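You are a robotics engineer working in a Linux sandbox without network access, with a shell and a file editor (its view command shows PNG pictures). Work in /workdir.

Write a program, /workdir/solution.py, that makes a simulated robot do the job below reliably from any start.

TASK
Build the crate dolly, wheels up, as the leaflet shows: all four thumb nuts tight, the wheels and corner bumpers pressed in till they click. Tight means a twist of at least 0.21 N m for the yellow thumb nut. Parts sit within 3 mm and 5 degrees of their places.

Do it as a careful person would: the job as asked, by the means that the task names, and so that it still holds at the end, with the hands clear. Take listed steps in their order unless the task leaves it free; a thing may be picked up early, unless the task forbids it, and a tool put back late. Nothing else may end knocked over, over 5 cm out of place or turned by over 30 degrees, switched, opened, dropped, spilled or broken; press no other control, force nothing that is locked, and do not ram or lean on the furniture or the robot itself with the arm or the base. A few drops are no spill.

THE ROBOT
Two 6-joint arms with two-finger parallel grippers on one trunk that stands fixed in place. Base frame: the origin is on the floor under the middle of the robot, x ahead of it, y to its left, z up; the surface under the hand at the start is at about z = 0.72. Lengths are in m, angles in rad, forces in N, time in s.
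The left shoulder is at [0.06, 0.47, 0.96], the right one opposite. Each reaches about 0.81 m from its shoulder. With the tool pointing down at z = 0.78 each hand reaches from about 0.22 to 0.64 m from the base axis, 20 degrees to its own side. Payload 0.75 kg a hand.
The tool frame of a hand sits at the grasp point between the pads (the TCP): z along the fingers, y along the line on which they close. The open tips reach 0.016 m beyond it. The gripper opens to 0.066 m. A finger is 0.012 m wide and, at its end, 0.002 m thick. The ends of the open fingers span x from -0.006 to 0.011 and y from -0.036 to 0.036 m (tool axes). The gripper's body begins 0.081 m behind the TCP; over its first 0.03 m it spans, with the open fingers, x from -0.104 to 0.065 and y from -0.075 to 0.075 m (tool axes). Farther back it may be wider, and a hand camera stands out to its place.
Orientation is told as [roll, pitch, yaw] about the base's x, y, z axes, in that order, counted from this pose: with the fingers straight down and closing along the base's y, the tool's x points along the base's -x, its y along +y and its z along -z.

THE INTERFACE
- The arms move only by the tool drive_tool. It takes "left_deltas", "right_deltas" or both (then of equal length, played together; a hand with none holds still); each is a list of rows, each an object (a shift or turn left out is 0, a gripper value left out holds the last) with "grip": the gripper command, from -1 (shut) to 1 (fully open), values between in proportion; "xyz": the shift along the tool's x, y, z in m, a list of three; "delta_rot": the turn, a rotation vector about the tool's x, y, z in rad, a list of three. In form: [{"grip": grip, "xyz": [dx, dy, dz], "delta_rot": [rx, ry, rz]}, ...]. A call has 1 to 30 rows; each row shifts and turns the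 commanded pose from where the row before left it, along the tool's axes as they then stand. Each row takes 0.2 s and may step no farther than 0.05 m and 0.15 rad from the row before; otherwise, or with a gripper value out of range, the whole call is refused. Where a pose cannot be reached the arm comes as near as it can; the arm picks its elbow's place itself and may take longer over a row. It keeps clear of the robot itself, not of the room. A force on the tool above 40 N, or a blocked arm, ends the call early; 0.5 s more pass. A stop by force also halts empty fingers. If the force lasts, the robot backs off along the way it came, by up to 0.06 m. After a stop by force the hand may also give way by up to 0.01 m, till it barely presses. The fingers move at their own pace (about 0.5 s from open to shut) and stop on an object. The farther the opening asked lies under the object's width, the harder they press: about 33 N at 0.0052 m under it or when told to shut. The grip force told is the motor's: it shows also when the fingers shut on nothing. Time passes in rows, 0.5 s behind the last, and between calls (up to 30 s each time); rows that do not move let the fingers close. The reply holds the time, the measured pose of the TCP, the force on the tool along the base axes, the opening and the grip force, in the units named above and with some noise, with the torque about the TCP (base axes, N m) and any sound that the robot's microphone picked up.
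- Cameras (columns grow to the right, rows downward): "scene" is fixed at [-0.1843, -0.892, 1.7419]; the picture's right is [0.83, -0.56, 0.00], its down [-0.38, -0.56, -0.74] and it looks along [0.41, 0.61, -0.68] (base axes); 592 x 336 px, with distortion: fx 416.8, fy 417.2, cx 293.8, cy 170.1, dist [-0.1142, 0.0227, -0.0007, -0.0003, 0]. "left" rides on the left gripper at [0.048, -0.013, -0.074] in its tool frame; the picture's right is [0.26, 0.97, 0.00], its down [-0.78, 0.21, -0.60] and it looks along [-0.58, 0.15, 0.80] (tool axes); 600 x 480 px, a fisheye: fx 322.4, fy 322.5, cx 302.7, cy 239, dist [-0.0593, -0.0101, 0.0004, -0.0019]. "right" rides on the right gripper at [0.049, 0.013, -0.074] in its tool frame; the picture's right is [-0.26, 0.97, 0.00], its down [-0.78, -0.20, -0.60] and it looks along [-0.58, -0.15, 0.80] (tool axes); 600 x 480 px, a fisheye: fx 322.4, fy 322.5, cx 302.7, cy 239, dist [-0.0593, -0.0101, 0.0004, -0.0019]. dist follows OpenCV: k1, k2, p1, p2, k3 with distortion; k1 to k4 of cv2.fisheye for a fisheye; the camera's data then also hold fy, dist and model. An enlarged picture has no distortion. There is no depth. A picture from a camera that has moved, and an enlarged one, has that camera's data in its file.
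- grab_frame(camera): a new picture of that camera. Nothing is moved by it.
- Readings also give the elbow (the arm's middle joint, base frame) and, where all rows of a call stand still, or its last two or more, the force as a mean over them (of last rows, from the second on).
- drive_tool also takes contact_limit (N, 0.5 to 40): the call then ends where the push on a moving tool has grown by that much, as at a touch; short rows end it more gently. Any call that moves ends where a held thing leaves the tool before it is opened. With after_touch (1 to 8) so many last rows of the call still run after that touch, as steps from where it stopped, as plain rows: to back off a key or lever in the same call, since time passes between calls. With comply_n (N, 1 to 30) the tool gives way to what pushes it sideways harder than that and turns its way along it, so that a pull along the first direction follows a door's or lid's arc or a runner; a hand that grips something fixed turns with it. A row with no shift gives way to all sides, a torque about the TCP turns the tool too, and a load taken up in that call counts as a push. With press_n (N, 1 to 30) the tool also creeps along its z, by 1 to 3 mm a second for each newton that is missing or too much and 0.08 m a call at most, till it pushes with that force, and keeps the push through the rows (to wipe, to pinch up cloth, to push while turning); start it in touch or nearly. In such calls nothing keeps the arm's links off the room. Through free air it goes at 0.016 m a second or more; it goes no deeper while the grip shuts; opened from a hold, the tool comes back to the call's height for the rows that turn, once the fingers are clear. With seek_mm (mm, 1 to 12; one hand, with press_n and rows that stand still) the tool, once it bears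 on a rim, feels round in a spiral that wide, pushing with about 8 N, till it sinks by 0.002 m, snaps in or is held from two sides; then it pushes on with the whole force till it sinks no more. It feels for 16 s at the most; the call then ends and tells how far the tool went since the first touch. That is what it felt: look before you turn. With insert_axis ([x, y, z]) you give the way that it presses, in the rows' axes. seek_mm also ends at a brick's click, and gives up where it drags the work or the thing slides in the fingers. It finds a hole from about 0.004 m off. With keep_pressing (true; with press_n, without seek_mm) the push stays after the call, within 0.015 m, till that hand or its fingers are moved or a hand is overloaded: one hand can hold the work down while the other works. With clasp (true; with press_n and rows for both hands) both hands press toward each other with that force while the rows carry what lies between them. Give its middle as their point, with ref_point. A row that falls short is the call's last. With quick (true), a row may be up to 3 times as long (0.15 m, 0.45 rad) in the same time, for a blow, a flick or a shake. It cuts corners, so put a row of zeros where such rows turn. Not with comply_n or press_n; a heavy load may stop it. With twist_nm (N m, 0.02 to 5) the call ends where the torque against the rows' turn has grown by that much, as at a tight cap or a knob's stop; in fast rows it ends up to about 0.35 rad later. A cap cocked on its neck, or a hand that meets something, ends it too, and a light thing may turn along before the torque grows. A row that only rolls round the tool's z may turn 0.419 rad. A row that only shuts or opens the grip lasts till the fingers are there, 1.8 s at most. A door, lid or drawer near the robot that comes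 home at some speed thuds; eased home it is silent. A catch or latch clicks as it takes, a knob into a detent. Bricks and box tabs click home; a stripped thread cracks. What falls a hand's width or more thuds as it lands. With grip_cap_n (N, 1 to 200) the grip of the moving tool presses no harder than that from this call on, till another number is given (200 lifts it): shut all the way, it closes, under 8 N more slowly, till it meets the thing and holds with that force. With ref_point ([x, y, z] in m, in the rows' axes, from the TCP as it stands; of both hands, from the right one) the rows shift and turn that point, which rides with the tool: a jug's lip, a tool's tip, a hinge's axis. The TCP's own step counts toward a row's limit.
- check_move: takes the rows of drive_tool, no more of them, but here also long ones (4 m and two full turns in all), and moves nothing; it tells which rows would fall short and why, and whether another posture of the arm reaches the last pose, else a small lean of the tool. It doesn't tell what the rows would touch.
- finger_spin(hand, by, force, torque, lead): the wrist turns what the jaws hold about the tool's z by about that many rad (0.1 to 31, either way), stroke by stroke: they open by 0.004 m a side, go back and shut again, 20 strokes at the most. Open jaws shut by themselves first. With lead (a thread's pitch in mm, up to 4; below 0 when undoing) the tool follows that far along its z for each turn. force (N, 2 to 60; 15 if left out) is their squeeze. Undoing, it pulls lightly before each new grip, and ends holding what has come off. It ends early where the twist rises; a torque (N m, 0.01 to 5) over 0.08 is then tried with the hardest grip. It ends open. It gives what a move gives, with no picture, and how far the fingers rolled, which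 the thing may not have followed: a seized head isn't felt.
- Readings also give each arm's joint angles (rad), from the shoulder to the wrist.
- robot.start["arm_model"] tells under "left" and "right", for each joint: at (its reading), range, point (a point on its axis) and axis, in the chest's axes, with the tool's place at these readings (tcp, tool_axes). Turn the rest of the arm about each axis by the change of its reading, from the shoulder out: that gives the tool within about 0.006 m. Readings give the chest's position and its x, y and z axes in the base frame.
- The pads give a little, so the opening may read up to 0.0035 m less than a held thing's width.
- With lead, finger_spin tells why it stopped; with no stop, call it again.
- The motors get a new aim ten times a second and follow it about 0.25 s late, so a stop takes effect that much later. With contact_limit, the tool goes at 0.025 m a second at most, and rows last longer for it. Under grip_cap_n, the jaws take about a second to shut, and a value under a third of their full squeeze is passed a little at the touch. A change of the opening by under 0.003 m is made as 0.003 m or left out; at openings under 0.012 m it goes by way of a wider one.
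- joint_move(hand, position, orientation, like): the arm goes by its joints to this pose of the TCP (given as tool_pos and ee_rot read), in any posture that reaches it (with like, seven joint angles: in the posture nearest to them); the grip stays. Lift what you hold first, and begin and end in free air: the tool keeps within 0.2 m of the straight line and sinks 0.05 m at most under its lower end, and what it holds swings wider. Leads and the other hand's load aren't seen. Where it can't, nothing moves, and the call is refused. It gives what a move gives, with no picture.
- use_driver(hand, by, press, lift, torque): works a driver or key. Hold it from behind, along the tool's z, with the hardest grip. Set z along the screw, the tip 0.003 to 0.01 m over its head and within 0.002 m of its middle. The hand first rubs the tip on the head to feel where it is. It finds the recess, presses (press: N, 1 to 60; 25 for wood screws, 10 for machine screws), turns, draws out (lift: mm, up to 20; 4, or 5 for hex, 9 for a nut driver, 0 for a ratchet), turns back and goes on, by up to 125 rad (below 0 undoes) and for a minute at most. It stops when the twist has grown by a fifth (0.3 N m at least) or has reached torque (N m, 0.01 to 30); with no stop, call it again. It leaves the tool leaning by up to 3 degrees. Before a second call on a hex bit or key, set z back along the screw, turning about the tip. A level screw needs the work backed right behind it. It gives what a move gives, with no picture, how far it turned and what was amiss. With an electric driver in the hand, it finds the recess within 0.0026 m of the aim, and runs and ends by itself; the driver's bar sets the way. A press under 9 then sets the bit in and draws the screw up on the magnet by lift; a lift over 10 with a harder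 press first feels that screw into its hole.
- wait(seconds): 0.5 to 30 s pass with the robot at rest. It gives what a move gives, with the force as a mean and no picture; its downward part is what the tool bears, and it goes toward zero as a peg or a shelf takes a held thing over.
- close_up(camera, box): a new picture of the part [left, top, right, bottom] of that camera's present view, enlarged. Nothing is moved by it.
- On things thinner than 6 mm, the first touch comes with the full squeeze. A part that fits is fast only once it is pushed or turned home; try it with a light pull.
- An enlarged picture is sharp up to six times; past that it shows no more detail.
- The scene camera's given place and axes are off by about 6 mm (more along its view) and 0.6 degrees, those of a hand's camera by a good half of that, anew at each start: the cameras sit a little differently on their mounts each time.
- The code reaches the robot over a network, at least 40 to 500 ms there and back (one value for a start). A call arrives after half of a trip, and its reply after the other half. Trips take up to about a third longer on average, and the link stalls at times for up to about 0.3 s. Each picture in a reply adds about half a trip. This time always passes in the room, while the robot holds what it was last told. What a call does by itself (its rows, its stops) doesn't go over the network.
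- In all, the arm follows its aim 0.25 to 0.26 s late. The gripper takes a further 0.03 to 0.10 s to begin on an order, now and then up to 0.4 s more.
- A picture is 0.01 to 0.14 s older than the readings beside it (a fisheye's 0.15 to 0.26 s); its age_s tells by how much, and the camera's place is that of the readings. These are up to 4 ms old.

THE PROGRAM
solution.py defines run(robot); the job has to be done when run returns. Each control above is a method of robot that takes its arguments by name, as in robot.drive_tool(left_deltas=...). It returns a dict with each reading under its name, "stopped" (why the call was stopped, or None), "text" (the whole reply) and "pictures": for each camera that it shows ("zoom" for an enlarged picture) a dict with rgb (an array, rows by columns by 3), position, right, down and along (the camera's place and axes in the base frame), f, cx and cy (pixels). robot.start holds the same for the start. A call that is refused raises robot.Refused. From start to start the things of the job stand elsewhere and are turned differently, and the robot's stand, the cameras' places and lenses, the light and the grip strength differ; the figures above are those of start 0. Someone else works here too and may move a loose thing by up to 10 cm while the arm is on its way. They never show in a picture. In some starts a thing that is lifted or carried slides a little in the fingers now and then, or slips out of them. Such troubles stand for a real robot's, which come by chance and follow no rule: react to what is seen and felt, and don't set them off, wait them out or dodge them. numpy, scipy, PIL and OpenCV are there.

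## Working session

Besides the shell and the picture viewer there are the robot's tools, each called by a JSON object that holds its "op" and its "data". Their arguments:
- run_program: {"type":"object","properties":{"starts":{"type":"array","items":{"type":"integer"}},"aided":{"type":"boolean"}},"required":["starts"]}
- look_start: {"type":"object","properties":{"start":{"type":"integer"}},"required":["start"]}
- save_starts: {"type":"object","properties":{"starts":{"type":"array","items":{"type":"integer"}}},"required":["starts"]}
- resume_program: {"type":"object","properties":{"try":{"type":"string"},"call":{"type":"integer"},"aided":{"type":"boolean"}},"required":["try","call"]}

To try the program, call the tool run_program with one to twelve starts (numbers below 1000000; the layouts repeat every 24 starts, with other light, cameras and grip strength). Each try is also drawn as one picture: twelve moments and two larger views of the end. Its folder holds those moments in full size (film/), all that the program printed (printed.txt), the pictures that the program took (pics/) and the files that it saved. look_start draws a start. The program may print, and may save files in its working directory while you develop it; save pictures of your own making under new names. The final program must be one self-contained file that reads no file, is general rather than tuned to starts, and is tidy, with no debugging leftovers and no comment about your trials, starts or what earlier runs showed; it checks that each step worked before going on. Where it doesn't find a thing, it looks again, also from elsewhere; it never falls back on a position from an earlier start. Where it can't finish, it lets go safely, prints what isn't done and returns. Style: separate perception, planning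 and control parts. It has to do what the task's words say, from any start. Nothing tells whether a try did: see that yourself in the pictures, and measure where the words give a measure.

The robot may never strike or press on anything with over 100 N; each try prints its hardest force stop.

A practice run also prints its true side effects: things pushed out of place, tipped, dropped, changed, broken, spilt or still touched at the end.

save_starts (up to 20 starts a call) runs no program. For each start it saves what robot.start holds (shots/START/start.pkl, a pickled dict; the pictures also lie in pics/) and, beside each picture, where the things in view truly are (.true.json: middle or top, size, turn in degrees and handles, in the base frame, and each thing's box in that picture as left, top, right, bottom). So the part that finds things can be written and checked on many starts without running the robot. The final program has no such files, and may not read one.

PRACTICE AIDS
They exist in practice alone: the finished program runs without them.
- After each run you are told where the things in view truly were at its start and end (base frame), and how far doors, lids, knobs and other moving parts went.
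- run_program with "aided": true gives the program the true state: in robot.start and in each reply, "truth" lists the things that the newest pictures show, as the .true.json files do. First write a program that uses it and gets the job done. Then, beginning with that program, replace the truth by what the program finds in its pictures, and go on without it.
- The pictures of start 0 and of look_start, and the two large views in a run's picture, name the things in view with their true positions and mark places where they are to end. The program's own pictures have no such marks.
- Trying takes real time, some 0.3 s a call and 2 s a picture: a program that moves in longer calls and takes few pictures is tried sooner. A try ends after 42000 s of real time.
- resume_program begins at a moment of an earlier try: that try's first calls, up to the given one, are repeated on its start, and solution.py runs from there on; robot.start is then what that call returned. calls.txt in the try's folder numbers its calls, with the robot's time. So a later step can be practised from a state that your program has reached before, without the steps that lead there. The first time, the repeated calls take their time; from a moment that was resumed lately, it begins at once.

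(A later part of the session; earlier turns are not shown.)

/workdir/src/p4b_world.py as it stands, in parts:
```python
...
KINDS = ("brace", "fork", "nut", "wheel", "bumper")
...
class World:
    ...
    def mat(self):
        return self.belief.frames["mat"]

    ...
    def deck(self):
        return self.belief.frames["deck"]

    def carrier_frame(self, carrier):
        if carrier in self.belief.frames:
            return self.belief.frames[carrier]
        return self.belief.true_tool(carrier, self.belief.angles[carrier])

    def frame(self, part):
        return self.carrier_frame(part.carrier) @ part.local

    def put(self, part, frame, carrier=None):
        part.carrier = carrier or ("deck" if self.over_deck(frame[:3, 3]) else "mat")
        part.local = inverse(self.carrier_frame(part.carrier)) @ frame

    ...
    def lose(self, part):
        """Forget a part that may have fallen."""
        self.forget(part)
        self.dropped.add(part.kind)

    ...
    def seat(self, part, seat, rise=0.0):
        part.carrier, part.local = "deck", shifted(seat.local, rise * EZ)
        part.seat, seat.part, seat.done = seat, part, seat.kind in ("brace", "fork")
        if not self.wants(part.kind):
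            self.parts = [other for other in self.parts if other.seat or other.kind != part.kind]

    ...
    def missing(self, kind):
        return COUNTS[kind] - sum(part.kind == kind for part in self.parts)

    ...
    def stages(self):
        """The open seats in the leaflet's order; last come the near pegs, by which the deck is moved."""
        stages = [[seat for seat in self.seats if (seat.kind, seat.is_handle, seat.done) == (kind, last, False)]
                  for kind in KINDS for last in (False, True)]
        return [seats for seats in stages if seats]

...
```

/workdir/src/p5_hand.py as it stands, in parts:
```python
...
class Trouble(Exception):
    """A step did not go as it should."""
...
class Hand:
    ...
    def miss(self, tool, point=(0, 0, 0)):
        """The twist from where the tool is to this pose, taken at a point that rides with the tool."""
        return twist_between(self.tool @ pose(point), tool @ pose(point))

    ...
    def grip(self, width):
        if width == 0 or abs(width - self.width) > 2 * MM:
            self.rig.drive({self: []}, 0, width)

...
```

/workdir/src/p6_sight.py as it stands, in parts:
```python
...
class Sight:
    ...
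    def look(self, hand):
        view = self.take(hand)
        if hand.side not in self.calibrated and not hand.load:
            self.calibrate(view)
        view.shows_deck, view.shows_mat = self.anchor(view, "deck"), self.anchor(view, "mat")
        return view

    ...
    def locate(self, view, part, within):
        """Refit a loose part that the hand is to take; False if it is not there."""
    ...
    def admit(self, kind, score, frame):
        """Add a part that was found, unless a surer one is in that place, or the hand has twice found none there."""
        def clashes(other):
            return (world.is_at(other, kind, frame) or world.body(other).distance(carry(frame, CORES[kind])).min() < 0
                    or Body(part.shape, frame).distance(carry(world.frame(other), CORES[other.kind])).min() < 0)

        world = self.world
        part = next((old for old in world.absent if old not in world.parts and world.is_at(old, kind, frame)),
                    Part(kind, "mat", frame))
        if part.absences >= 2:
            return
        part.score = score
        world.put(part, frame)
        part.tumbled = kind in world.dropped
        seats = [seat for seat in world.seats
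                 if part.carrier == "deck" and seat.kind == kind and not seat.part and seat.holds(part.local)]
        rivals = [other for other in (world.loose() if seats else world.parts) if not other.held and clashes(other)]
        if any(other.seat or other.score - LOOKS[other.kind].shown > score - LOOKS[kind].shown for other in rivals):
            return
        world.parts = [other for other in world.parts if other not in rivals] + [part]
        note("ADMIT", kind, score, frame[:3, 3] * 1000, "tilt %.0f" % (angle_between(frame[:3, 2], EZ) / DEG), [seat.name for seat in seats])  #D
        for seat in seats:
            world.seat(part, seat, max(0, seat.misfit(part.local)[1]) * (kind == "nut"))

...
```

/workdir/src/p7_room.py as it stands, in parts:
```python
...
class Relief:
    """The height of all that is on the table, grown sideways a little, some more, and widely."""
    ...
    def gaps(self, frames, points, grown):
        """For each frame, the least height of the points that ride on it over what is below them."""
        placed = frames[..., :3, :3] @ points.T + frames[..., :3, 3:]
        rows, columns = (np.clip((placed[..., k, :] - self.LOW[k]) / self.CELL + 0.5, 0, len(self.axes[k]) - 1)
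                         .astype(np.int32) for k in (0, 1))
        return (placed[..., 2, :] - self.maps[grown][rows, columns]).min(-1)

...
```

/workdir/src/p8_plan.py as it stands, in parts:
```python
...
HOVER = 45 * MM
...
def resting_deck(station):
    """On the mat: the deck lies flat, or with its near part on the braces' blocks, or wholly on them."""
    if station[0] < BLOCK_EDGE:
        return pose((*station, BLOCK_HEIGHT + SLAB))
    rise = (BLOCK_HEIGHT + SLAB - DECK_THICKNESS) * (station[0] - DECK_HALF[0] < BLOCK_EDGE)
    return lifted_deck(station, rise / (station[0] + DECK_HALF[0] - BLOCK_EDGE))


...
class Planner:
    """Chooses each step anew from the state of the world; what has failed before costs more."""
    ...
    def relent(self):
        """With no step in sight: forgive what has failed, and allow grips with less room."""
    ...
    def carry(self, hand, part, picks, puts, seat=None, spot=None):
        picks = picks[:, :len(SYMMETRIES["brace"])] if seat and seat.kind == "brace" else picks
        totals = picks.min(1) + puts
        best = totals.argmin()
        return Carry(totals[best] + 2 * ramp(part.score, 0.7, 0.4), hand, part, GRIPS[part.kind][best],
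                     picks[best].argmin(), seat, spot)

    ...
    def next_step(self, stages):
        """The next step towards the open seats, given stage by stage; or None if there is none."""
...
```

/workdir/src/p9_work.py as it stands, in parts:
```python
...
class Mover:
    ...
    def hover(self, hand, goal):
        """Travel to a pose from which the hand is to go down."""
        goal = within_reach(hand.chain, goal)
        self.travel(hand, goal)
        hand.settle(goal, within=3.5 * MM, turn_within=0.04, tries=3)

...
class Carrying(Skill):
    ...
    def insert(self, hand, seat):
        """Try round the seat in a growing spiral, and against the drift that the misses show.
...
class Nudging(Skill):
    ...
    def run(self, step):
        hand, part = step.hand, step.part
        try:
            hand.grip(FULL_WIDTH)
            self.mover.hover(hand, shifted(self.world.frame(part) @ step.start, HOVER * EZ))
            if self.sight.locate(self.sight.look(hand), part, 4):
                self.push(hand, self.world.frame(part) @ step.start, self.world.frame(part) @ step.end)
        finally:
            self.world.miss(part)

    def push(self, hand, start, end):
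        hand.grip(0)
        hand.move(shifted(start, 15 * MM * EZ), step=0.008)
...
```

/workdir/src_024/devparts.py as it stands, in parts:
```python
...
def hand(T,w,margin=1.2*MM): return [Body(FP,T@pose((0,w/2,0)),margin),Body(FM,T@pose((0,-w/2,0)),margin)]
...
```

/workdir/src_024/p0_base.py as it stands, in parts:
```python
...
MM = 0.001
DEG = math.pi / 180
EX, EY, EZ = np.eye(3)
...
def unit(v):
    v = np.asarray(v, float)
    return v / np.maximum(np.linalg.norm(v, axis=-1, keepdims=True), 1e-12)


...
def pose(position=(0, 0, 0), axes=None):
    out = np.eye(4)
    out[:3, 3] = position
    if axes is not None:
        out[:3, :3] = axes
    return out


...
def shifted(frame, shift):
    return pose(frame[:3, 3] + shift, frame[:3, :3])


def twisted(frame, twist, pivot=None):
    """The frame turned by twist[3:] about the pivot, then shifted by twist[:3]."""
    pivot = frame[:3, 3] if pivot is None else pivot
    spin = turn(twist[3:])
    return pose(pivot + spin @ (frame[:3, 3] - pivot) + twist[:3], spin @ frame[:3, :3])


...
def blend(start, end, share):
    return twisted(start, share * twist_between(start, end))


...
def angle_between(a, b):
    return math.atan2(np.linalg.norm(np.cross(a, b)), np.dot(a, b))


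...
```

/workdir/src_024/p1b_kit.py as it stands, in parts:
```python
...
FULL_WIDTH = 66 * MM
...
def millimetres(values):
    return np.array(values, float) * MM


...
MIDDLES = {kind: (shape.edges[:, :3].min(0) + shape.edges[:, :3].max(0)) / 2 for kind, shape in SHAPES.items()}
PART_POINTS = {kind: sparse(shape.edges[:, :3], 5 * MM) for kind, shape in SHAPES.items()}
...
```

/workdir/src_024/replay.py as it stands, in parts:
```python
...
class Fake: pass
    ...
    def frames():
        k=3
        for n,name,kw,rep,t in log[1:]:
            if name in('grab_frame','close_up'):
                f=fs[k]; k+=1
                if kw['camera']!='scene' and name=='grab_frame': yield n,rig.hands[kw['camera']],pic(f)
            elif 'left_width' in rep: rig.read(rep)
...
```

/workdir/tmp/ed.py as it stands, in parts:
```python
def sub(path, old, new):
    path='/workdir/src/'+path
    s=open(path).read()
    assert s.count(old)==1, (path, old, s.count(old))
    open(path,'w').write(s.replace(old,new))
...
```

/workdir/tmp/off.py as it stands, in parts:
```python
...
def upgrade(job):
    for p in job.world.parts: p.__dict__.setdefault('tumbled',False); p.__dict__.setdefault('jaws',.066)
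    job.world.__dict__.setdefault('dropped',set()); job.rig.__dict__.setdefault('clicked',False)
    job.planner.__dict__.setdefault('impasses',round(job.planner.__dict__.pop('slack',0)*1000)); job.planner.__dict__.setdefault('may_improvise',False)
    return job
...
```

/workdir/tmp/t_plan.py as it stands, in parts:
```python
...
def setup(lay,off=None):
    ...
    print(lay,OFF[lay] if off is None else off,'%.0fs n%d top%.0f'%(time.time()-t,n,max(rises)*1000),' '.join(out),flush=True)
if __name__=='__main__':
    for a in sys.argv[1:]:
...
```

```bash
cd /workdir/tmp; cat > e4.py <<'EOF'
from ed import *
sub('p9_work','''        hand, part = step.hand, step.part
        try:
            hand.grip(FULL_WIDTH)
            self.mover.hover(hand, shifted(self.world.frame(part) @ step.start, HOVER * EZ))
            if self.sight.locate(self.sight.look(hand), part, 4):
                self.push(hand, self.world.frame(part) @ step.start, self.world.frame(part) @ step.end)
        finally:
            self.world.miss(part)
''','''        hand, part = step.hand, step.part
        hand.grip(FULL_WIDTH)
        self.mover.hover(hand, shifted(self.world.frame(part) @ step.start, HOVER * EZ))
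        if not self.sight.locate(self.sight.look(hand), part, 4):
            self.world.miss(part)
            raise Trouble(f"the {part.kind} is no longer there")
        try:
            self.push(hand, self.world.frame(part) @ step.start, self.world.frame(part) @ step.end)
        finally:
            self.world.lose(part)
''')
EOF
cat ed.py; python3 e4.py
sed -i "s/p.__dict__.setdefault('jaws',.066)/p.__dict__.setdefault('jaws',.066); p.__dict__.setdefault('absences',0)/; s/job.world.__dict__.setdefault('dropped',set());/job.world.__dict__.setdefault('dropped',set()); job.world.__dict__.setdefault('absent',[]);/" off.py
(time timeout 550 python3 t_fake.py 0 1 10) > a.txt 2>&1 &
(time timeout 550 python3 t_plan.py 0 1 2 3 4 5 6 7 8 9 10 11) > b.txt 2>&1; wait; cat a.txt; cut -c1-400 b.txt
```

```text
def sub(path, old, new):
    path='/workdir/src/'+path
    s=open(path).read()
    assert s.count(old)==1, (path, old, s.count(old))
    open(path,'w').write(s.replace(old,new))
def between(path, a, b, new):
    path='/workdir/src/'+path
    s=open(path).read()
    assert s.count(a)==1, (path, a, s.count(a))
    i=s.index(a); j=s.index(b,i+1) if b else len(s)
    open(path,'w').write(s[:i]+new+s[j:])
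The dolly is built.
0 calls 981 time 1630 troubles 0
The dolly is built.
1 calls 981 time 1659 troubles 0
The dolly is built.
10 calls 1074 time 1830 troubles 0

real	0m56.080s
user	0m46.952s
sys	0m8.527s
0 (0, 0) 8s n32 top862 [2, 4, 4, 4, 4] Rbr:n0/0 Rbr:f31/31 Rfo:fr7/8 Lfo:fl16/16 Lfo:nl0/0 Rfo:nr0/0 Lnu:nl0/0 flP8 Rnu:nr8/8 frP8 <<-50,22 p8>> Lnu:fl1/1 flP8 Rnu:fr12/11 frP8 Rwh:fr0/1 fr1 Lwh:fl46/44!8 fl1 Rwh:nr40/49!10 fr1 Lwh:nl41/49!10 fl1 Lbu:fl0/1 fl1 Rbu:fr2/1 fr1 <<40,0 p8>> Lbu:nl0/0 fl0 Rbu:nr6/12 fr0
1 (0, -0.05) 8s n32 top861 [2, 4, 4, 4, 4] Rbr:f16/16 Rbr:n0/0 Rfo:fr0/0 Lfo:nl0/0 Rfo:nr0/0 Lfo:fl24/24 Rnu:fr7/8 frP8 Lnu:nl8/8 frPNone Rnu:nr8/8 frP8 <<-50,55 p8>> Lnu:fl12/11 flP8 Rwh:fr0/1 fr1 Lwh:fl45/44!9 fl1 Rwh:nr40/49!10 fr1 Lwh:nl40/49!10 fl1 Rbu:fr0/1 fr1 Lbu:fl0/1 fl1 <<40,0 p8>> Rbu:nr2/12 fr0 Lbu:nl11/12 fl0
2 (0, 0) 8s n32 top865 [2, 4, 4, 4, 4] Rbr:n0/0 Rbr:f31/31 Rfo:fr8/8 Lfo:fl16/16 Rfo:nr0/0 Lfo:nl1/0 Lnu:nl0/0 flP8 Rnu:nr8/8 frP8 <<-50,22 p8>> Lnu:fl1/1 flP8 Rnu:fr8/7 frP8 Lwh:fl0/1 fl1 Rwh:fr1/1 fr1 Rwh:nr1/1 fr1 Lwh:nl40/49!10 fl1 Rbu:fr0/1 fr1 Lbu:fl0/1 fl1 <<40,0 p8>> Lbu:nl10/12 fl0 Rbu:nr12/12 fr0
3 (0.05, 0.05) 9s n34 top862 [2, 4, 4, 4, 4] Lbr:n8/8 Rbr:@d-12,-6516/16 Rfo:@m20,-3850/0 <<-94,-22 p8>> Lbr:f16/16 Rfo:fr0/2 Lfo:fl0/2 Lfo:nl1/2 Rfo:nr8/8 Rnu:fr0/2 frP8 Lnu:fl0/2 flP8 Lnu:nl4/2 flP8 Rnu:nr14/44 frP8 Rwh:fr1/2 fr5 Rwh:nr29/23 fr5 Lwh:fl60/28!7 fl5 Lwh:nl40/48!10 fl5 Lbu:fl0/2 fl5 Rbu:fr1/2 fr5 <<40,0 p8>> Lbu:nl0/0 fl0 Rbu:nr3/8 fr0
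4 (0, 0.05) 8s n32 top850 [2, 4, 4, 4, 4] Lbr:n0/0 Lbr:f31/31 Lfo:fl8/8 Rfo:fr16/16 Rfo:nr0/0 Lfo:nl1/0 Rnu:nr1/0 frP8 Lnu:nl12/12 flP8 <<-50,-11 p8>> Rnu:fr1/1 frP8 Lnu:fl3/7 flP8 Rwh:fr24/29 fr1 Lwh:fl44/44!7 fl1 Rwh:nr39/49!10 fr1 Lwh:nl40/49!10 fl1 Rbu:fr0/1 fr1 Lbu:fl1/1 fl1 <<40,0 p8>> Lbu:nl8/12 fl0 Rbu:nr15/8 fr0
5 (0.1, 0.05) 8s n33 top866 [2, 4, 3, 4, 4] Lbr:n16/16 Rbr:@m0,-3858/8 <<-94,22 p8>> Rbr:@d-12,-408/8!7 Lbr:f16/16 Lfo:fl1/2 Rfo:fr16/16 Rfo:nr0/2 Lfo:nl8/8 Lnu:fl7/6 flP8 Rnu:nr0/2 frP8 Lnu:nl9/6 flP8 MISSING nut Rwh:fr0/15 fr11 Rwh:nr15/2 fr5 Lwh:fl40/48!9 fl5 Lwh:nl45/43!10 fl5 Lbu:fl0/2 fl5 Rbu:fr12/12 fr11 <<40,0 p8>> Lbu:nl12/12 fl0 Rbu:nr31/31 fr0
6 (0.05, -0.1) 8s n33 top866 [2, 4, 4, 4, 4] Rbr:n0/0 Rbr:f24/24 Rfo:fr8/8 Lfo:nl16/16 Rfo:nr12/12 <<-94,-11 p8>> Lfo:fl24/24 Rnu:fr0/2 frP8 Rnu:nr1/2 frP8 Lnu:nl12/10 frPNone Rnu:fl30/30 frPNone Rwh:fr1/2 fr2 Lwh:fl15/15 fr17 Lwh:nl35/53!9 fr2 Rwh:@m105,-32835/55!13 Rwh:nr0/2 fr2 Rbu:fr0/2 fr2 Lbu:fl16/16 fl17 <<40,0 p8>> Lbu:nl1/0 fl0 Rbu:nr8/8 fr0
7 (0.05, 0.05) 9s n35 top862 [2, 4, 4, 4, 4] Lbr:n8/8 Lnu:@m-20,3851/0 Lnu:@m20,2750/0 Rbr:@d-12,-6516/16 <<-94,0 p8>> Lbr:f8/8 Rfo:fr0/2 Lfo:fl0/2 Rfo:nr0/2 Lfo:nl8/8 Lnu:fl0/2 flP8 Rnu:fr8/6 frP8 Lnu:nl0/2 flP8 Rnu:nr13/10 frP8 Lwh:fl1/2 fl5 Rwh:fr1/2 fr5 Rwh:nr40/48!10 fr2 Lwh:nl40/48!10 fl5 Lbu:fl0/2 fl5 Rbu:fr5/8 fr5 <<40,0 p8>> Rbu:nr12/12 fr0 Lbu:nl12/12 fl0
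8 (0.05, -0.05) 11s n38 top866 [2, 4, 4, 4, 4] Rbr:n0/0 Rbr:@d-12,016/16 Lfo:@m-140,3300/0 Rfo:@m-60,-3850/0 Rfo:@m-60,-2750/0 <<-94,-33 p8>> Rbr:f2/2 Rfo:fr0/2 Lfo:nl0/2 Rfo:nr0/2 Lfo:@m-20,27524/24!6 Lfo:fl16/16 Rnu:fr0/2 frP8 Lnu:nl7/6 flP8 Lnu:fl24/23 frPNone Rnu:nr21/15 frP8 Rwh:fr0/2 fr5 Lwh:fl45/43!7 fl11 Lwh:nl40/48!9 fl2 Rwh:@m105,-32835/55!13 Rwh:nr0/2 fr5 Rbu:fr0/2 fr2 Lbu:fl16/16 fl11 
9 (0, 0) 7s n32 top866 [2, 4, 4, 4, 4] Rbr:n0/0 Rbr:f31/31 Rfo:fr8/8 Lfo:nl0/0 Lfo:fl16/16 Rfo:nr1/0 Rnu:nr1/0 frP8 Lnu:nl8/8 flP8 <<-72,0 p8>> Rnu:fr8/7 frP8 Lnu:fl12/11 flP8 Rwh:fr0/1 fr5 Rwh:nr1/1 fr1 Lwh:fl45/44!7 fl5 Lwh:nl40/49!10 fl1 Lbu:fl0/1 fl5 Rbu:fr0/1 fr1 <<40,0 p8>> Lbu:nl2/0 fl0 Rbu:nr12/12 fr0
10 (0.1, -0.1) 8s n37 top867 [2, 4, 4, 4, 4] Rbr:n0/0 Rbr:@d-12,-408/8 <<-94,22 p8>> Rbr:f2/2 Rfo:fr0/2 Lfo:nl0/2 Rfo:nr12/12 Lfo:fl31/31 Rnu:fr22/22 frP8 Lnu:nl9/13 frPNone Rnu:nr30/30 frP8 <<-94,-55 p8>> Lnu:@m-140,2200/0 Rnu:fl24/22 frPNone Rwh:fr1/2 fr2 Rwh:nr15/2 fr2 Lwh:nl30/15 fr5 <<-135,22 p8>> Lwh:@m15,32850/40!10 Lwh:fl0/15 fl12 Rbu:fr3/8 fr0 Lbu:fl16/16 fl12 <<40,0 p8>> Rbu:nr8/8 fr0 Lb
11 (0, 0) 7s n32 top863 [2, 4, 4, 4, 4] Rbr:n0/0 Rbr:f31/31 Rfo:fr8/8 Lfo:fl15/16 Lfo:nl0/0 Rfo:nr1/0 Rnu:nr5/0 frP8 Lnu:nl12/12 flP8 <<-50,22 p8>> Rnu:fr8/7 frP8 Lnu:fl13/11 flP8 Rwh:fr0/1 fr1 Lwh:fl0/1 fl1 Lwh:nl39/49!10 fl1 Rwh:nr40/49!10 fr1 Lbu:fl0/1 fl1 Rbu:fr0/1 fr1 <<40,0 p8>> Rbu:nr1/0 fr0 Lbu:nl4/8 fl0

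real	1m40.645s
user	1m23.640s
sys	0m15.677sTraceback (most recent call last):
  File "/workdir/tmp/e4.py", line 2, in <module>
    sub('p9_work','''        hand, part = step.hand, step.part
    ~~~^^^^^^^^^^^^^^^^^^^^^^^^^^^^^^^^^^^^^^^^^^^^^^^^^^^^^^^
            try:
            ^^^^
    ...<15 lines>...
                self.world.lose(part)
                ^^^^^^^^^^^^^^^^^^^^^
    ''')
    ^^^^
  File "/workdir/tmp/ed.py", line 3, in sub
    s=open(path).read()
      ~~~~^^^^^^
FileNotFoundError: [Errno 2] No such file or directory: '/workdir/src/p9_work'
```

```bash
cd /workdir/tmp; sed -i "s/sub('p9_work'/sub('p9_work.py'/" e4.py; python3 e4.py
cat ../src/p7_room.py
```

```text
from p0_base import *
from p1b_kit import *
from p2_kin import *
from p4b_world import *
# ======================================================================
# Planning: the room that the hand needs, and ways to hold the parts
# ======================================================================


def outline_points(corners, spacing):
    """Points along a closed outline."""
    corners = np.asarray(corners, float)
    return np.vstack([np.linspace(a, b, math.ceil(np.linalg.norm(b - a) / spacing), endpoint=False)
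                      for a, b in zip(corners, np.roll(corners, -1, axis=0))])


def frame_points(x, y, z, spacing):
    return outline_points([(x[0], y[0], z), (x[1], y[0], z), (x[1], y[1], z), (x[0], y[1], z)], spacing)


def finger_points(width, levels=(15.7, 11, 6, 0, -7, -15, -25, -35, -48, -64)):
    sections = np.array([(-64, -29, 29, 7, 34), (-48, -23, 29, 6, 28), (-35, -18, 21, 4.8, 23.3),
                         (15.7, 0.2, 10, 0, 1.8)])
    rings = []
    for z in levels:
        back, front, inner, outer = (np.interp(z, sections[:, 0], column) for column in sections[:, 1:].T)
        rings.append(frame_points((back, front), (inner, outer), z, 6 + (16 - z) / 12))
    one = millimetres(np.vstack(rings)) + (0, width / 2, 0)
    return np.vstack([one, one * (1, -1, 1)])


def body_points(side):
    """The hand behind the fingers: rail, camera, motor, the block at its back, and the wrist."""
    camera = (0, 26) if side == "right" else (-26, 0)
    boxes = [((-20, 16), (-75, 75), (-70, -96)), ((46, 65), camera, (-72, -92)),
             ((-35, 30), (-20, 20), (-110, -150)), ((-104, -66), (-22, 22), (-92, -135))]
    rings = [frame_points(x, y, z, 19) for x, y, levels in boxes for z in levels]
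    return millimetres(np.vstack(rings + [circle(38, z, 10) for z in (-170, -200, -225)]))


BODY_POINTS = {side: body_points(side) for side in ("left", "right")}


class Relief:
    """The height of all that is on the table, grown sideways a little, some more, and widely."""

    CELL = 2 * MM
    LOW, HIGH = np.array([-0.1, -0.9]), np.array([1.0, 0.9])
    TIGHT, ROOMY, WIDE = range(3)

    def __init__(self, world, without=()):
        self.axes = [np.arange(low, high, self.CELL, dtype=np.float32) for low, high in zip(self.LOW, self.HIGH)]
        heights = self.surroundings(world.mat)
        heights[self.axes[0] < TRUNK_FRONT] = TRUNK_TOP
        held = [part for part in world.parts if part.held]
        for body in (world.body("mat"), *world.bodies(without=(*without, *held))):
            for solid in body.shape.solids:
                self.draw(heights, solid, body.frame)
        self.maps = [cv2.dilate(heights, cv2.getStructuringElement(cv2.MORPH_ELLIPSE, (size, size)))
                     for size in (3, 7, 11)]
        x, y = self.grid(inverse(world.mat))
        self.maps[self.WIDE] = np.maximum(self.maps[self.WIDE], np.float32(TABLE_TOP + CLUTTER * (np.abs(y) > 0.48)))
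        x, y = self.grid(np.eye(4))
        for chain in world.belief.chains.values():
            self.maps[self.WIDE][np.hypot(x - chain.shoulder[0], y - chain.shoulder[1]) < 0.09] = chain.shoulder[2]

    def grid(self, frame):
        x, y = self.axes[0][:, None], self.axes[1][None, :]
        return [a * x + b * y + (c * MAT_TOP + d) for a, b, c, d in frame[:2].astype(np.float32)]

    def surroundings(self, mat):
        """The table, with the leaflet and the crates that stand behind the mat and the carton to its right."""
        x, y = self.grid(inverse(mat))
        behind, beside = x - np.where((y > 0.03) & (y < 0.46), 0.208, 0.27), np.minimum(x + 0.09, -0.72 - y)
        return (TABLE_TOP + np.clip(5 * np.maximum(behind, beside), 0, 0.4)).astype(np.float32)

    def draw(self, heights, solid, frame):
        corners = carry(frame, solid.corners)[:, :2]
        low = np.maximum(np.floor((corners.min(0) - self.LOW) / self.CELL).astype(int), 0)
        high = np.maximum(np.ceil((corners.max(0) - self.LOW) / self.CELL).astype(int) + 1, 0)
        window = tuple(slice(a, b) for a, b in zip(low, high))
        x, y = self.axes[0][window[0], None], self.axes[1][None, window[1]]
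        top, bottom = np.full(heights[window].shape, np.inf), np.full(heights[window].shape, -np.inf)
        for a, b, c, d in solid.planes @ inverse(frame):
            level = (0.5 * self.CELL * math.hypot(a, b) - d - a * x - b * y) / (c if abs(c) > 1e-6 else 1e-6)
            if c > -1e-6:
                top = np.minimum(top, level)
            else:
                bottom = np.maximum(bottom, level)
        heights[window] = np.where(top >= bottom, np.maximum(top, heights[window]), heights[window])

    def gaps(self, frames, points, grown):
        """For each frame, the least height of the points that ride on it over what is below them."""
        placed = frames[..., :3, :3] @ points.T + frames[..., :3, 3:]
        rows, columns = (np.clip((placed[..., k, :] - self.LOW[k]) / self.CELL + 0.5, 0, len(self.axes[k]) - 1)
                         .astype(np.int32) for k in (0, 1))
        return (placed[..., 2, :] - self.maps[grown][rows, columns]).min(-1)

    def crowding(self, frames, points, least):
        """A cost for small things that come near others; endless where they would touch."""
        tight, roomy = (self.gaps(frames, points, grown) for grown in (self.TIGHT, self.ROOMY))
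        return np.where(tight < least, np.inf, 1.5 * ramp(roomy, least, least - 5 * MM))


def tool_pose(yaw, pitch, tips=(0, 0, 0), depth=0.0):
    """The fingertips pass this point by the depth; a pitch leans the hand to the side of its camera."""
    axes = about_z(yaw * DEG) @ about_y(-pitch * DEG) @ DOWN
    return pose(tips - axes @ (TIP_MIDDLE, 0, TIP - depth), axes)


class Grip:
    """A way to hold a part: the tool's pose in the part's frame, and the width between the pads."""

    def __init__(self, tool, width, cost=0.0):
        self.tool, self.width, self.cost = tool, width, cost
        self.opening = min(width + 15 * MM, FULL_WIDTH)
        self.fingers = np.vstack([finger_points(self.opening), finger_points(width, (15.7, 11))])


def grip_from_above(yaw, pitch, middle, lowest, width, cost=0.0):
    """The pads lie round this middle, and no corner of a fingertip is lower than told."""
    depth = (middle[2] - lowest - 4.9 * abs(math.sin(pitch * DEG))) / math.cos(pitch * DEG)
    return Grip(tool_pose(yaw, pitch, millimetres(middle), depth * MM), width * MM, cost)


def turning_grips(height, width, depth):
    """Grips for a round part that lies on its side or upside down."""
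    return [Grip(tool_pose(0, side * pitch, (0, 0, height * MM), reach * MM), width * MM, 1.0)
            for side in (1, -1) for pitch, reach in ((45, 3), (90, 5), (135, depth))]


def make_grips():
    pitches = (0, 8, 16, 24, 31, 38, 45, -12, -24)
    upright = pose(axes=Z_TO_X.T)
    return {
        "brace": [grip_from_above(-90, pitch, (0, y, 4), 1.5, 39.8, cost)
                  for y, cost in ((0, 0.5), (23, 0)) for pitch in pitches[:5]],
        "fork": [grip_from_above(yaw, pitch, (0, -3, 27), 20, 32.6, cost)
                 for yaw, cost in ((-90, 0), (90, 1)) for pitch in pitches],
        "nut": [grip_from_above(0, pitch, (0, 0, 11), lowest, 29.4, cost)
                for lowest, cost in ((3, 0), (7, 1.5)) for pitch in pitches] + turning_grips(11, 29.4, 0),
        "bumper": [grip_from_above(0, pitch, (0, 0, 12), lowest, 36, cost)
                   for lowest, cost in ((5, 0), (9, 1.5)) for pitch in pitches] + turning_grips(10.5, 36, 4),
        "wheel": [Grip(upright @ tool_pose(90, 0, (0, 0, reach * MM)), 20.2 * MM, cost)
                  for reach, cost in ((11, 0), (15, 1))]
                 + [Grip(tool_pose(0, pitch, depth=6 * MM), 2 * WHEEL_RADIUS, 0.5) for pitch in range(-85, 91, 5)],
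    }


def spins(count):
    return np.array([pose(axes=about_z(2 * math.pi * k / count)) for k in range(count)])


def skews(middle):
    """Small turns of the hand about this point of a part, which the closing jaws then force on the part."""
    return [twisted(np.eye(4), np.array([0, 0, 0, 0, roll, yaw]) * DEG, middle)
            for roll in (-13, 0, 13) for yaw in (-18, 0, 18) if roll or yaw]


def edge_skews():
    """Turns of the hand about the lower edge of a brace that leans on something, to come at it level."""
    turns = [twisted(np.eye(4), (0, 0, 0, 0, -side * roll * DEG, 0), millimetres((side * 19.9, 0, 4)))
             for side in (1, -1) for roll in (14, 28)]
    return [shifted(frame, rise * EZ) @ spin for frame in turns for rise in (1.5 * MM, 4 * MM) for spin in spins(2)]


def plain_grips(kind):
    """The tool's poses in the usual grips, all round the part."""
    turns = SYMMETRIES[kind][::2 if len(SYMMETRIES[kind]) > 2 else 1]
    return (turns[:, None] @ np.array([grip.tool for grip in GRIPS[kind] if grip.cost < 1])).reshape(-1, 4, 4)


CLUTTER = 45 * MM
GRIPS = make_grips()
SYMMETRIES = {"brace": spins(2), "fork": spins(1), "nut": spins(24), "bumper": spins(24),
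              "wheel": np.concatenate([spins(24), spins(24) @ pose(axes=DOWN)])}
PICK_TURNS = dict(SYMMETRIES, fork=np.array([np.eye(4), *skews(millimetres((0, -3, 27)))]),
                  brace=np.array([*spins(2), *edge_skews()]))
PLAIN_GRIPS = {kind: plain_grips(kind) for kind in KINDS}
```

```bash
cd /workdir; cat src/p1b_kit.py | sed -n 1,200p
```

```text
from p0_base import *
from p1_shape import *
from p2_kin import *
from functools import cache
# ======================================================================
# The kit and the hand: shapes and sizes
# ======================================================================

TABLE_TOP = 0.720
MAT_THICKNESS, DECK_THICKNESS, SLAB = 6 * MM, 16 * MM, 10 * MM
MAT_TOP = TABLE_TOP + MAT_THICKNESS
ROW, STUD, PIN = 66 * MM, 72 * MM, 135 * MM
PEG_X, PEG_Y = 112 * MM, 187 * MM
DECK_HALF = np.array([125, 200]) * MM
STUD_HEIGHT, PEG_HEIGHT = 26 * MM, 12.8 * MM
BRACE_HALF = np.array([19.9, 155]) * MM
BRACE_THICKNESS, PLATE_THICKNESS = 8 * MM, 3 * MM
WHEEL_RADIUS, AXLE_REACH, AXLE_HEIGHT = 25 * MM, 19 * MM, 33.5 * MM
NUT_HEIGHT, BUMPER_HEIGHT = 16 * MM, 21 * MM
TIP = 15.7 * MM
TIP_MIDDLE = 5 * MM
PADS = np.array([TIP_MIDDLE, 0, 9 * MM])
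FULL_WIDTH = 66 * MM
TRUNK_FRONT, TRUNK_TOP = 0.177, 0.842
CORNERS = [(sx, sy) for sx in (1, -1) for sy in (1, -1)]
Z_TO_X = np.array([[0.0, 0, 1], [1, 0, 0], [0, 1, 0]])


def millimetres(values):
    return np.array(values, float) * MM


def deck_shape():
    """Origin in the middle of the face that carries the studs; y along the rows."""
    shape = Shape("blue", step=1.5 * MM)
    shape.loft([rounded_rectangle(*(DECK_HALF - inset), 16 * MM - inset, z)
                for inset, z in ((0, -SLAB), (0, -0.8 * MM), (0.8 * MM, 0))], ())
    on_corner = (np.abs(shape.edges[:, :2]) > DECK_HALF - 16 * MM).all(1)
    shape.edges = shape.edges[on_corner | (shape.edges[:, 2] > -0.99 * SLAB)]
    for half in DECK_HALF - 16 * MM * np.eye(2):
        lips = Shape("blue", step=1.5 * MM)
        lips.box(np.r_[-half, -DECK_THICKNESS], np.r_[half, -SLAB])
        shape.edges = np.vstack([shape.edges, lips.edges[lips.edges[:, 2] < -1.01 * SLAB]])
        shape.solids += lips.solids
    shape.colour, shape.weight = None, 0.12
    for x in (-28, 0, 28):
        shape.box(millimetres((x - 0.6, -180, 0)), millimetres((x + 0.6, 180, 4)))
    shape.step, shape.weight = 0.7 * MM, 2.0
    for sx, sy in CORNERS:
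        for x, y, radius, height, chamfer in ((ROW, STUD, 3.8 * MM, STUD_HEIGHT, 0.7 * MM),
                                              (ROW, PIN, 3.75 * MM, 12.4 * MM, 1.05 * MM),
                                              (PEG_X, PEG_Y, 5.7 * MM, PEG_HEIGHT, 1.2 * MM)):
            shape.lathe([(radius, 0), (radius, height - chamfer), (radius - chamfer, height)],
                        (2,), pose((sx * x, sy * y, 0)))
    return shape


def fixtures_shape():
    """The blocks for the braces and the chocks for the wheels, from the middle of the mat's top."""
    shape = Shape("dark", weight=0.5)
    for middle, half, height in FIXTURES:
        shape.box(np.r_[middle - half, 0], np.r_[middle + half, height])
    return shape


def mat_shape():
    shape = fixtures_shape()
    shape.step, shape.weight = 2 * MM, 0.6
    shape.box(np.r_[-MAT_HALF, -MAT_THICKNESS], np.r_[MAT_HALF, 0])
    return shape


def brace_shape():
    """Origin in the middle of the underside; y along it."""
    shape = Shape()
    shape.box(np.r_[-BRACE_HALF, 0], np.r_[BRACE_HALF, BRACE_THICKNESS])
    shape.edges[:, 17] += 1.5 * (np.abs(shape.edges[:, 1]) > 154.9 * MM)
    shape.colour, shape.weight = "dark", 3.0
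    for y in (-PIN, -STUD, STUD, PIN):
        shape.mark(4.2 * MM, pose((0, y, BRACE_THICKNESS)))
    return shape


def fork_shape():
    """Origin under the hole between the cheeks; the tail points along -y."""
    shape = Shape()
    for y in (0, STUD - PIN):
        shape.mark(4.7 * MM, pose((0, y, PLATE_THICKNESS)))
    shape.colour = "brass"
    shape.box(millimetres((-16.3, -76.8, 0)), millimetres((16.3, 19.6, 3)))
    half = millimetres([(19.6, 3), (13.2, 30.5), (11.8, 42), (6.2, 42), (4.2, 39.5), (4.2, 30.5)])
    for x in millimetres((-16.3, 13.5)):
        shape.prism([*half, *(half[::-1] * (-1, 1))], 0, 2.8 * MM, pose((x, 0, 0), Z_TO_X), solid=False)
        for piece in (half[1:], half[1:] * (-1, 1), [*half[:2], *(half[:2] * (-1, 1))]):
            shape.solids.append(Solid([(x + t, y, z) for y, z in piece for t in (0, 2.8 * MM)]))
    return shape


def nut_shape():
    """Origin in the middle of the underside."""
    shape = Shape("yellow")
    shape.lathe(millimetres([(14.7, 6), (14.7, 15.4), (14.2, 16)]), (0,))
    shape.colour = None
    shape.mark(4.4 * MM, pose((0, 0, NUT_HEIGHT)))
    shape.mark(4.4 * MM, pose(axes=DOWN))
    shape.weight = 0.5
    shape.lathe(millimetres([(8, 0), (8, 6)]), (0,))
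    return shape


def wheel_shape():
    """Origin in the middle; z along the axle."""
    shape = Shape("dark")
    shoulder = [(21.9, 10.1), (23.45, 9.7), (24.6, 8.55), (25, 7)]
    shape.lathe(millimetres([(r, -z) for r, z in shoulder] + shoulder[::-1]), ())
    shape.colour, shape.weight = None, 0.4
    shape.lathe(millimetres([(8, -12.1), (8, 12.1)]), (0, 1))
    shape.weight = 1.0
    shape.lathe(millimetres([(3, -19), (3.9, -18.1), (3.9, 18.1), (3, 19)]), (0, 3))
    shape.colour = "red"
    shape.mark(18 * MM, pose((0, 0, 10.1 * MM)))
    shape.mark(18 * MM, pose((0, 0, -10.1 * MM), DOWN))
    return shape


def bumper_shape():
    """Origin in the middle of the underside."""
    shape = Shape("dark")
    shape.lathe(BUMPER_PROFILE, ())
    shape.weight = 0.5
    shape.mark(6.5 * MM, pose(axes=DOWN))
    return shape


@cache
def squashed_bumper_shape(share):
    shape = Shape("dark")
    shape.loft([circle(r, z) * (1.1 - 0.1 * share, share, 1) for r, z in BUMPER_PROFILE], ())
    return shape


def held_shape(kind, jaws):
    """A part between jaws that are this far apart: they squash a bumper along its y."""
    if kind == "bumper":
        return squashed_bumper_shape(round(float(np.interp(jaws, (30 * MM, 34 * MM), (0.85, 1))), 2))
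    return SHAPES[kind]


def trunk_shape():
    """The beam between the shoulders, in the base frame."""
    shape = Shape(step=0.1)
    shape.box((0, -0.6, TRUNK_TOP - 0.04), (TRUNK_FRONT, 0.6, TRUNK_TOP))
    return shape


def finger_shape(side):
    """In the tool's axes, with the jaws shut."""
    def section(back, front, inner, outer, z):
        ring = millimetres([(back, inner, z), (front, inner, z), (front, outer, z), (back, outer, z)])
        return ring if side > 0 else (ring * (1, -1, 1))[::-1]

    shape = Shape()
    knuckle = section(-18, 20.2, 4.8, 23.3, -35)
    shape.loft([knuckle, section(0.2, 10, -0.1, 1.8, 15.7)], ())
    shape.edges = shape.edges[shape.edges[:, 2] > -34.9 * MM]
    shape.solids.append(Solid([knuckle, section(-29, 24, 7, 34, -64)]))
    shape.solids.append(Solid([section(15, 22, 4.5, 27, -38), section(15, 29, 6, 34, -48),
                               section(15, 29, 7, 34, -64)]))
    return shape


def sparse(points, spacing):
    return points[np.unique(np.round(points / spacing), axis=0, return_index=True)[1]]


BUMPER_PROFILE = millimetres([(15, 0), (18, 3), (18, 18), (15, 21)])
MAT_HALF = np.array([172, 420]) * MM
DECK_HOME = pose((40 * MM, 0, DECK_THICKNESS))
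BLOCK_X, BLOCK_HALF, BLOCK_HEIGHT = -135 * MM, millimetres((23, 4.8)), 10 * MM
BLOCK_YS, BRACE_HOME = millimetres((-270, -70, 70, 270)), 172 * MM
CHOCKS = millimetres([(x, y) for x in (15, 105) for y in (-328, 328)])
FIXTURES = ([(np.array([BLOCK_X, y]), BLOCK_HALF, BLOCK_HEIGHT) for y in BLOCK_YS]
            + [(middle + (x, 0), millimetres((2.9, 11.8)), 4 * MM)
               for middle in CHOCKS for x in millimetres((-16.5, 16.5))])
SHAPES = {"deck": deck_shape(), "mat": mat_shape(), "fixtures": fixtures_shape(), "brace": brace_shape(),
          "fork": fork_shape(), "nut": nut_shape(), "wheel": wheel_shape(), "bumper": bumper_shape()}
MIDDLES = {kind: (shape.edges[:, :3].min(0) + shape.edges[:, :3].max(0)) / 2 for kind, shape in SHAPES.items()}
PART_POINTS = {kind: sparse(shape.edges[:, :3], 5 * MM) for kind, shape in SHAPES.items()}
CORES = {"brace": millimetres([(0, y, 4) for y in range(-140, 141, 20)]),
         "fork": millimetres([(0, y, 1.5) for y in range(-65, 11, 15)] + [(x, 0, 17) for x in (-15, 15)]),
         "nut": millimetres([(0, 0, 11), *circle(9, 11, 6)]),
         "wheel": millimetres([(0, 0, 0), *circle(17, 0, 8)]),
         "bumper": millimetres([(0, 0, 10), *circle(11, 10, 6)])}
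TRUNK = Body(trunk_shape(), np.eye(4), 9 * MM)
FINGERS = {side: finger_shape(side) for side in (1, -1)}


def finger_bodies(tool, width, margin):
    return [Body(FINGERS[side], tool @ pose((0, side * width / 2, 0)), margin) for side in (1, -1)]
```

```bash
cd /workdir/tmp; cat > t_drop.py <<'EOF'
"""planner on random fallen poses (geometry only, no robot)"""
import sys; sys.path.insert(0,'/workdir/src')
from t_plan import *
import copy
from scipy.optimize import minimize
np.set_printoptions(precision=0,suppress=True,linewidth=200)
COM=dict(MIDDLES); COM['fork']=millimetres((0,-15,10)); COM['nut']=millimetres((0,0,9.8))
def dense(kind):
    P=PART_POINTS[kind]
    if kind=='brace': P=np.vstack([P,millimetres([(x,y,z) for x in(-10,0,10) for y in range(-150,151,5) for z in(0,8)])])
    if kind=='fork': P=np.vstack([P,millimetres([(x,y,0) for x in(-10,-5,0,5,10) for y in range(-75,20,5)])])
    return P
def settle(w,p,F,rng,steps=500):
    R=Relief(w,[p]); P=dense(p.kind)-COM[p.kind]; F=F@pose(COM[p.kind])
    def h(Fs): Fs[...,2,3]-=R.gaps(Fs,P,Relief.TIGHT); return Fs[...,2,3]
    h(F)
    for k in range(60):
        s=1 if k<35 else .2
        Fs=np.array([twisted(F,np.r_[rng.normal(0,1.2*MM*s,3),rng.normal(0,.04*s,3)],F[:3,3]) for _ in range(40)])
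        z=h(Fs)
        if z.min()<F[2,3]-1e-5: F=Fs[z.argmin()]
    return F@pose(-COM[p.kind])
def apply(rig,w,P,st,rng):
    if isinstance(st,Shift): rig.belief.frames['deck']=w.mat@resting_deck(st.station); return "<<%d,%d>>"%tuple(np.round(np.array(st.station)*1000))
    if isinstance(st,Fasten): st.seat.done=True; return 'f'
    if isinstance(st,Nudge):
        p=st.part; F=w.frame(p); d=(F@st.end)[:3,3]-(F@st.start)[:3,3]; P.nudges+=1
        F=twisted(F,np.r_[unit(d)*18*MM,np.cross(EZ,unit(d))*(1.0 if p.kind=='fork' and F[2,2]<.5 else .1)],carry(F,COM[p.kind]))
        w.put(p,settle(w,p,F,rng)); return 'NUDGE%s>t%.0f'%(p.kind[:2],angle_between(w.frame(p)[:3,2],EZ)/DEG)
    h,p=st.hand,st.part
    if st.seat: w.seat(p,st.seat); return '%s%s%s'%(h.side[0].upper(),p.kind[:2],'!%.0f'%st.cost if st.cost>6 else '')
    w.put(p,w.carrier_frame(st.spot.carrier)@st.spot.local,st.spot.carrier); p.regrips+=1
    return '%s%s@%s%s'%(h.side[0].upper(),p.kind[:2],st.spot.carrier[0],'!%.0f'%st.cost if st.cost>6 else '')
def finish(rig,w,P,rng,until):
    out=[]
    for n in range(80):
        if not w.stages() or until(): return True,out
        st=P.next_step(w.stages())
        if st: out.append(apply(rig,w,P,st,rng)); P.impasses*=not getattr(st,'seat',None)
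        elif P.impasses<7: P.relent(); out.append('|')
        else: return False,out
    return False,out
def sim(lay,seed):
    rng=np.random.default_rng(seed*100+lay); rig,w=setup(lay); P=Planner(rig.hands,w)
    if any(w.missing(k)>0 for k in KINDS): return
    while w.stages():
        st=P.next_step(w.stages())
        if st is None: print(lay,'plain stuck'); return
        if isinstance(st,Carry) and rng.random()<.5:
            r2,w2,P2,p=copy.deepcopy((rig,w,P,st.part)); a=w2.frame(p); b=w.deck@st.seat.local if st.seat else w.carrier_frame(st.spot.carrier)@st.spot.local
            s=rng.choice([0,rng.random(),rng.random(),1]); F=blend(a,b,s) if p.kind!='brace' else shifted(a,s*(b-a)[:3,3])
            F=twisted(F,np.r_[rng.normal(0,.015,3),rng.normal(0,.1 if p.kind=='brace' else .7,3)],F[:3,3])
            w2.put(p,settle(w2,p,F,rng)); t=time.time(); F=w2.frame(p); loc=p.local.copy(); car=p.carrier
            saved=pickle.dumps((r2.belief,w2,p))
            ok,out=finish(r2,w2,P2,rng,lambda:p.seat is not None)
            print('OK ' if ok else 'BAD',lay,p.kind,car,loc[:3,3]*1000,'tilt %.0f'%(angle_between(F[:3,2],EZ)/DEG),'%.0fs'%(time.time()-t),' '.join(o for o in out if o!='f'),flush=True)
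            if not ok: open('bad_%d_%d_%s_%d.pkl'%(lay,seed,p.kind,abs(loc[1,3]*1000)),'wb').write(saved)
        apply(rig,w,P,st,rng)
if __name__=='__main__':
    for a in sys.argv[2:]: sim(int(a),int(sys.argv[1]))
EOF
(timeout 560 python3 t_drop.py 1 0 2 4 6 8 10 12 14 16 18 20 22 > a.txt 2>&1 &) ; timeout 560 python3 t_drop.py 1 1 3 7 9 11 13 15 17 19 21 23 > b.txt 2>&1; sleep 5; cat a.txt b.txt | cut -d' ' -f1-4 | awk '{print $1,$3}' | sort | uniq -c; grep -h -v '^OK' a.txt b.txt | cut -c1-220;  grep -h '^OK.*[|N]' a.txt b.txt | cut -c1-160
```

```text
     17 OK brace
     34 OK bumper
     49 OK fork
     44 OK nut
     46 OK wheel
OK  0 fork mat [ 169. -123.   33.] tilt 108 1s Rfo Lfo Lfo NUDGEfo>t10 Rfo!10
OK  2 fork mat [ -35. -210.   31.] tilt 109 0s Lfo NUDGEfo>t0 Rfo
OK  6 fork deck [-77. 138.  25.] tilt 95 0s NUDGEfo>t0 Lfo
OK  6 fork mat [  11. -263.   20.] tilt 96 1s NUDGEfo>t11 Rfo
OK  6 nut deck [  32. -121.   15.] tilt 76 3s Rnu Lnu Rnu | | NUDGEnu>t92 Rnu!11
OK  8 fork mat [-172.  317.   16.] tilt 90 2s Rfo@m Rfo@m <<-94,-33>> Rbr Rfo Rfo Lfo NUDGEfo>t0 Lfo
OK  8 fork deck [ -57. -128.   28.] tilt 101 1s NUDGEfo>t93 NUDGEfo>t2 Rfo
OK  10 fork mat [ 115. -257.   16.] tilt 94 0s Lfo NUDGEfo>t0 Rfo
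OK  10 nut mat [-126. -202.   15.] tilt 90 3s Lnu Rnu Lnu@d!10 Rnu | | NUDGEnu>t90 Rnu@m!10 <<-94,-55>> Rnu!8
OK  10 wheel deck [  75. -104.   43.] tilt 53 4s Rwh Lwh <<-94,22>> Lwh@m!13 Lwh | | NUDGEwh>t86 Rwh
OK  16 fork mat [  13. -359.   16.] tilt 94 8s NUDGEfo>t94 | | Rnu@m | NUDGEfo>t94 | <<-94,0>> | Rwh@m | NUDGEfo>t94 NUDGEfo>t0 Rfo
OK  22 fork mat [ -73. -245.   20.] tilt 102 1s NUDGEfo>t94 NUDGEfo>t0 Rfo
OK  22 bumper mat [  48. -132.   18.] tilt 90 2s Lbu Rbu | Rbu@m <<40,0>> Lbu Rbu!8
OK  1 nut deck [-80. 106.  16.] tilt 40 4s Rnu Lnu <<-50,55>> <<-72,55>> | | NUDGEnu>t1 Lnu
OK  7 fork mat [  13. -211.   16.] tilt 77 1s Lfo Rfo Lfo NUDGEfo>t0 Rfo
OK  11 wheel deck [  75. -104.   42.] tilt 51 5s Lwh Lwh!10 Rwh@m!10 Rwh | | NUDGEwh>t24 Rwh!7
OK  15 fork deck [ 42. 126.  24.] tilt 99 8s NUDGEfo>t37 Rfo Rfo Lfo | | NUDGEfo>t9 Lfo
OK  15 fork mat [ 12. 228.  16.] tilt 90 0s NUDGEfo>t0 Lfo
OK  21 brace mat [-111.  154.    9.] tilt 18 12s | | Lfo@d | NUDGEbr>t20 | NUDGEbr>t21 | NUDGEbr>t13 Rbr@d!6 <<-94,11>> Rbr
```

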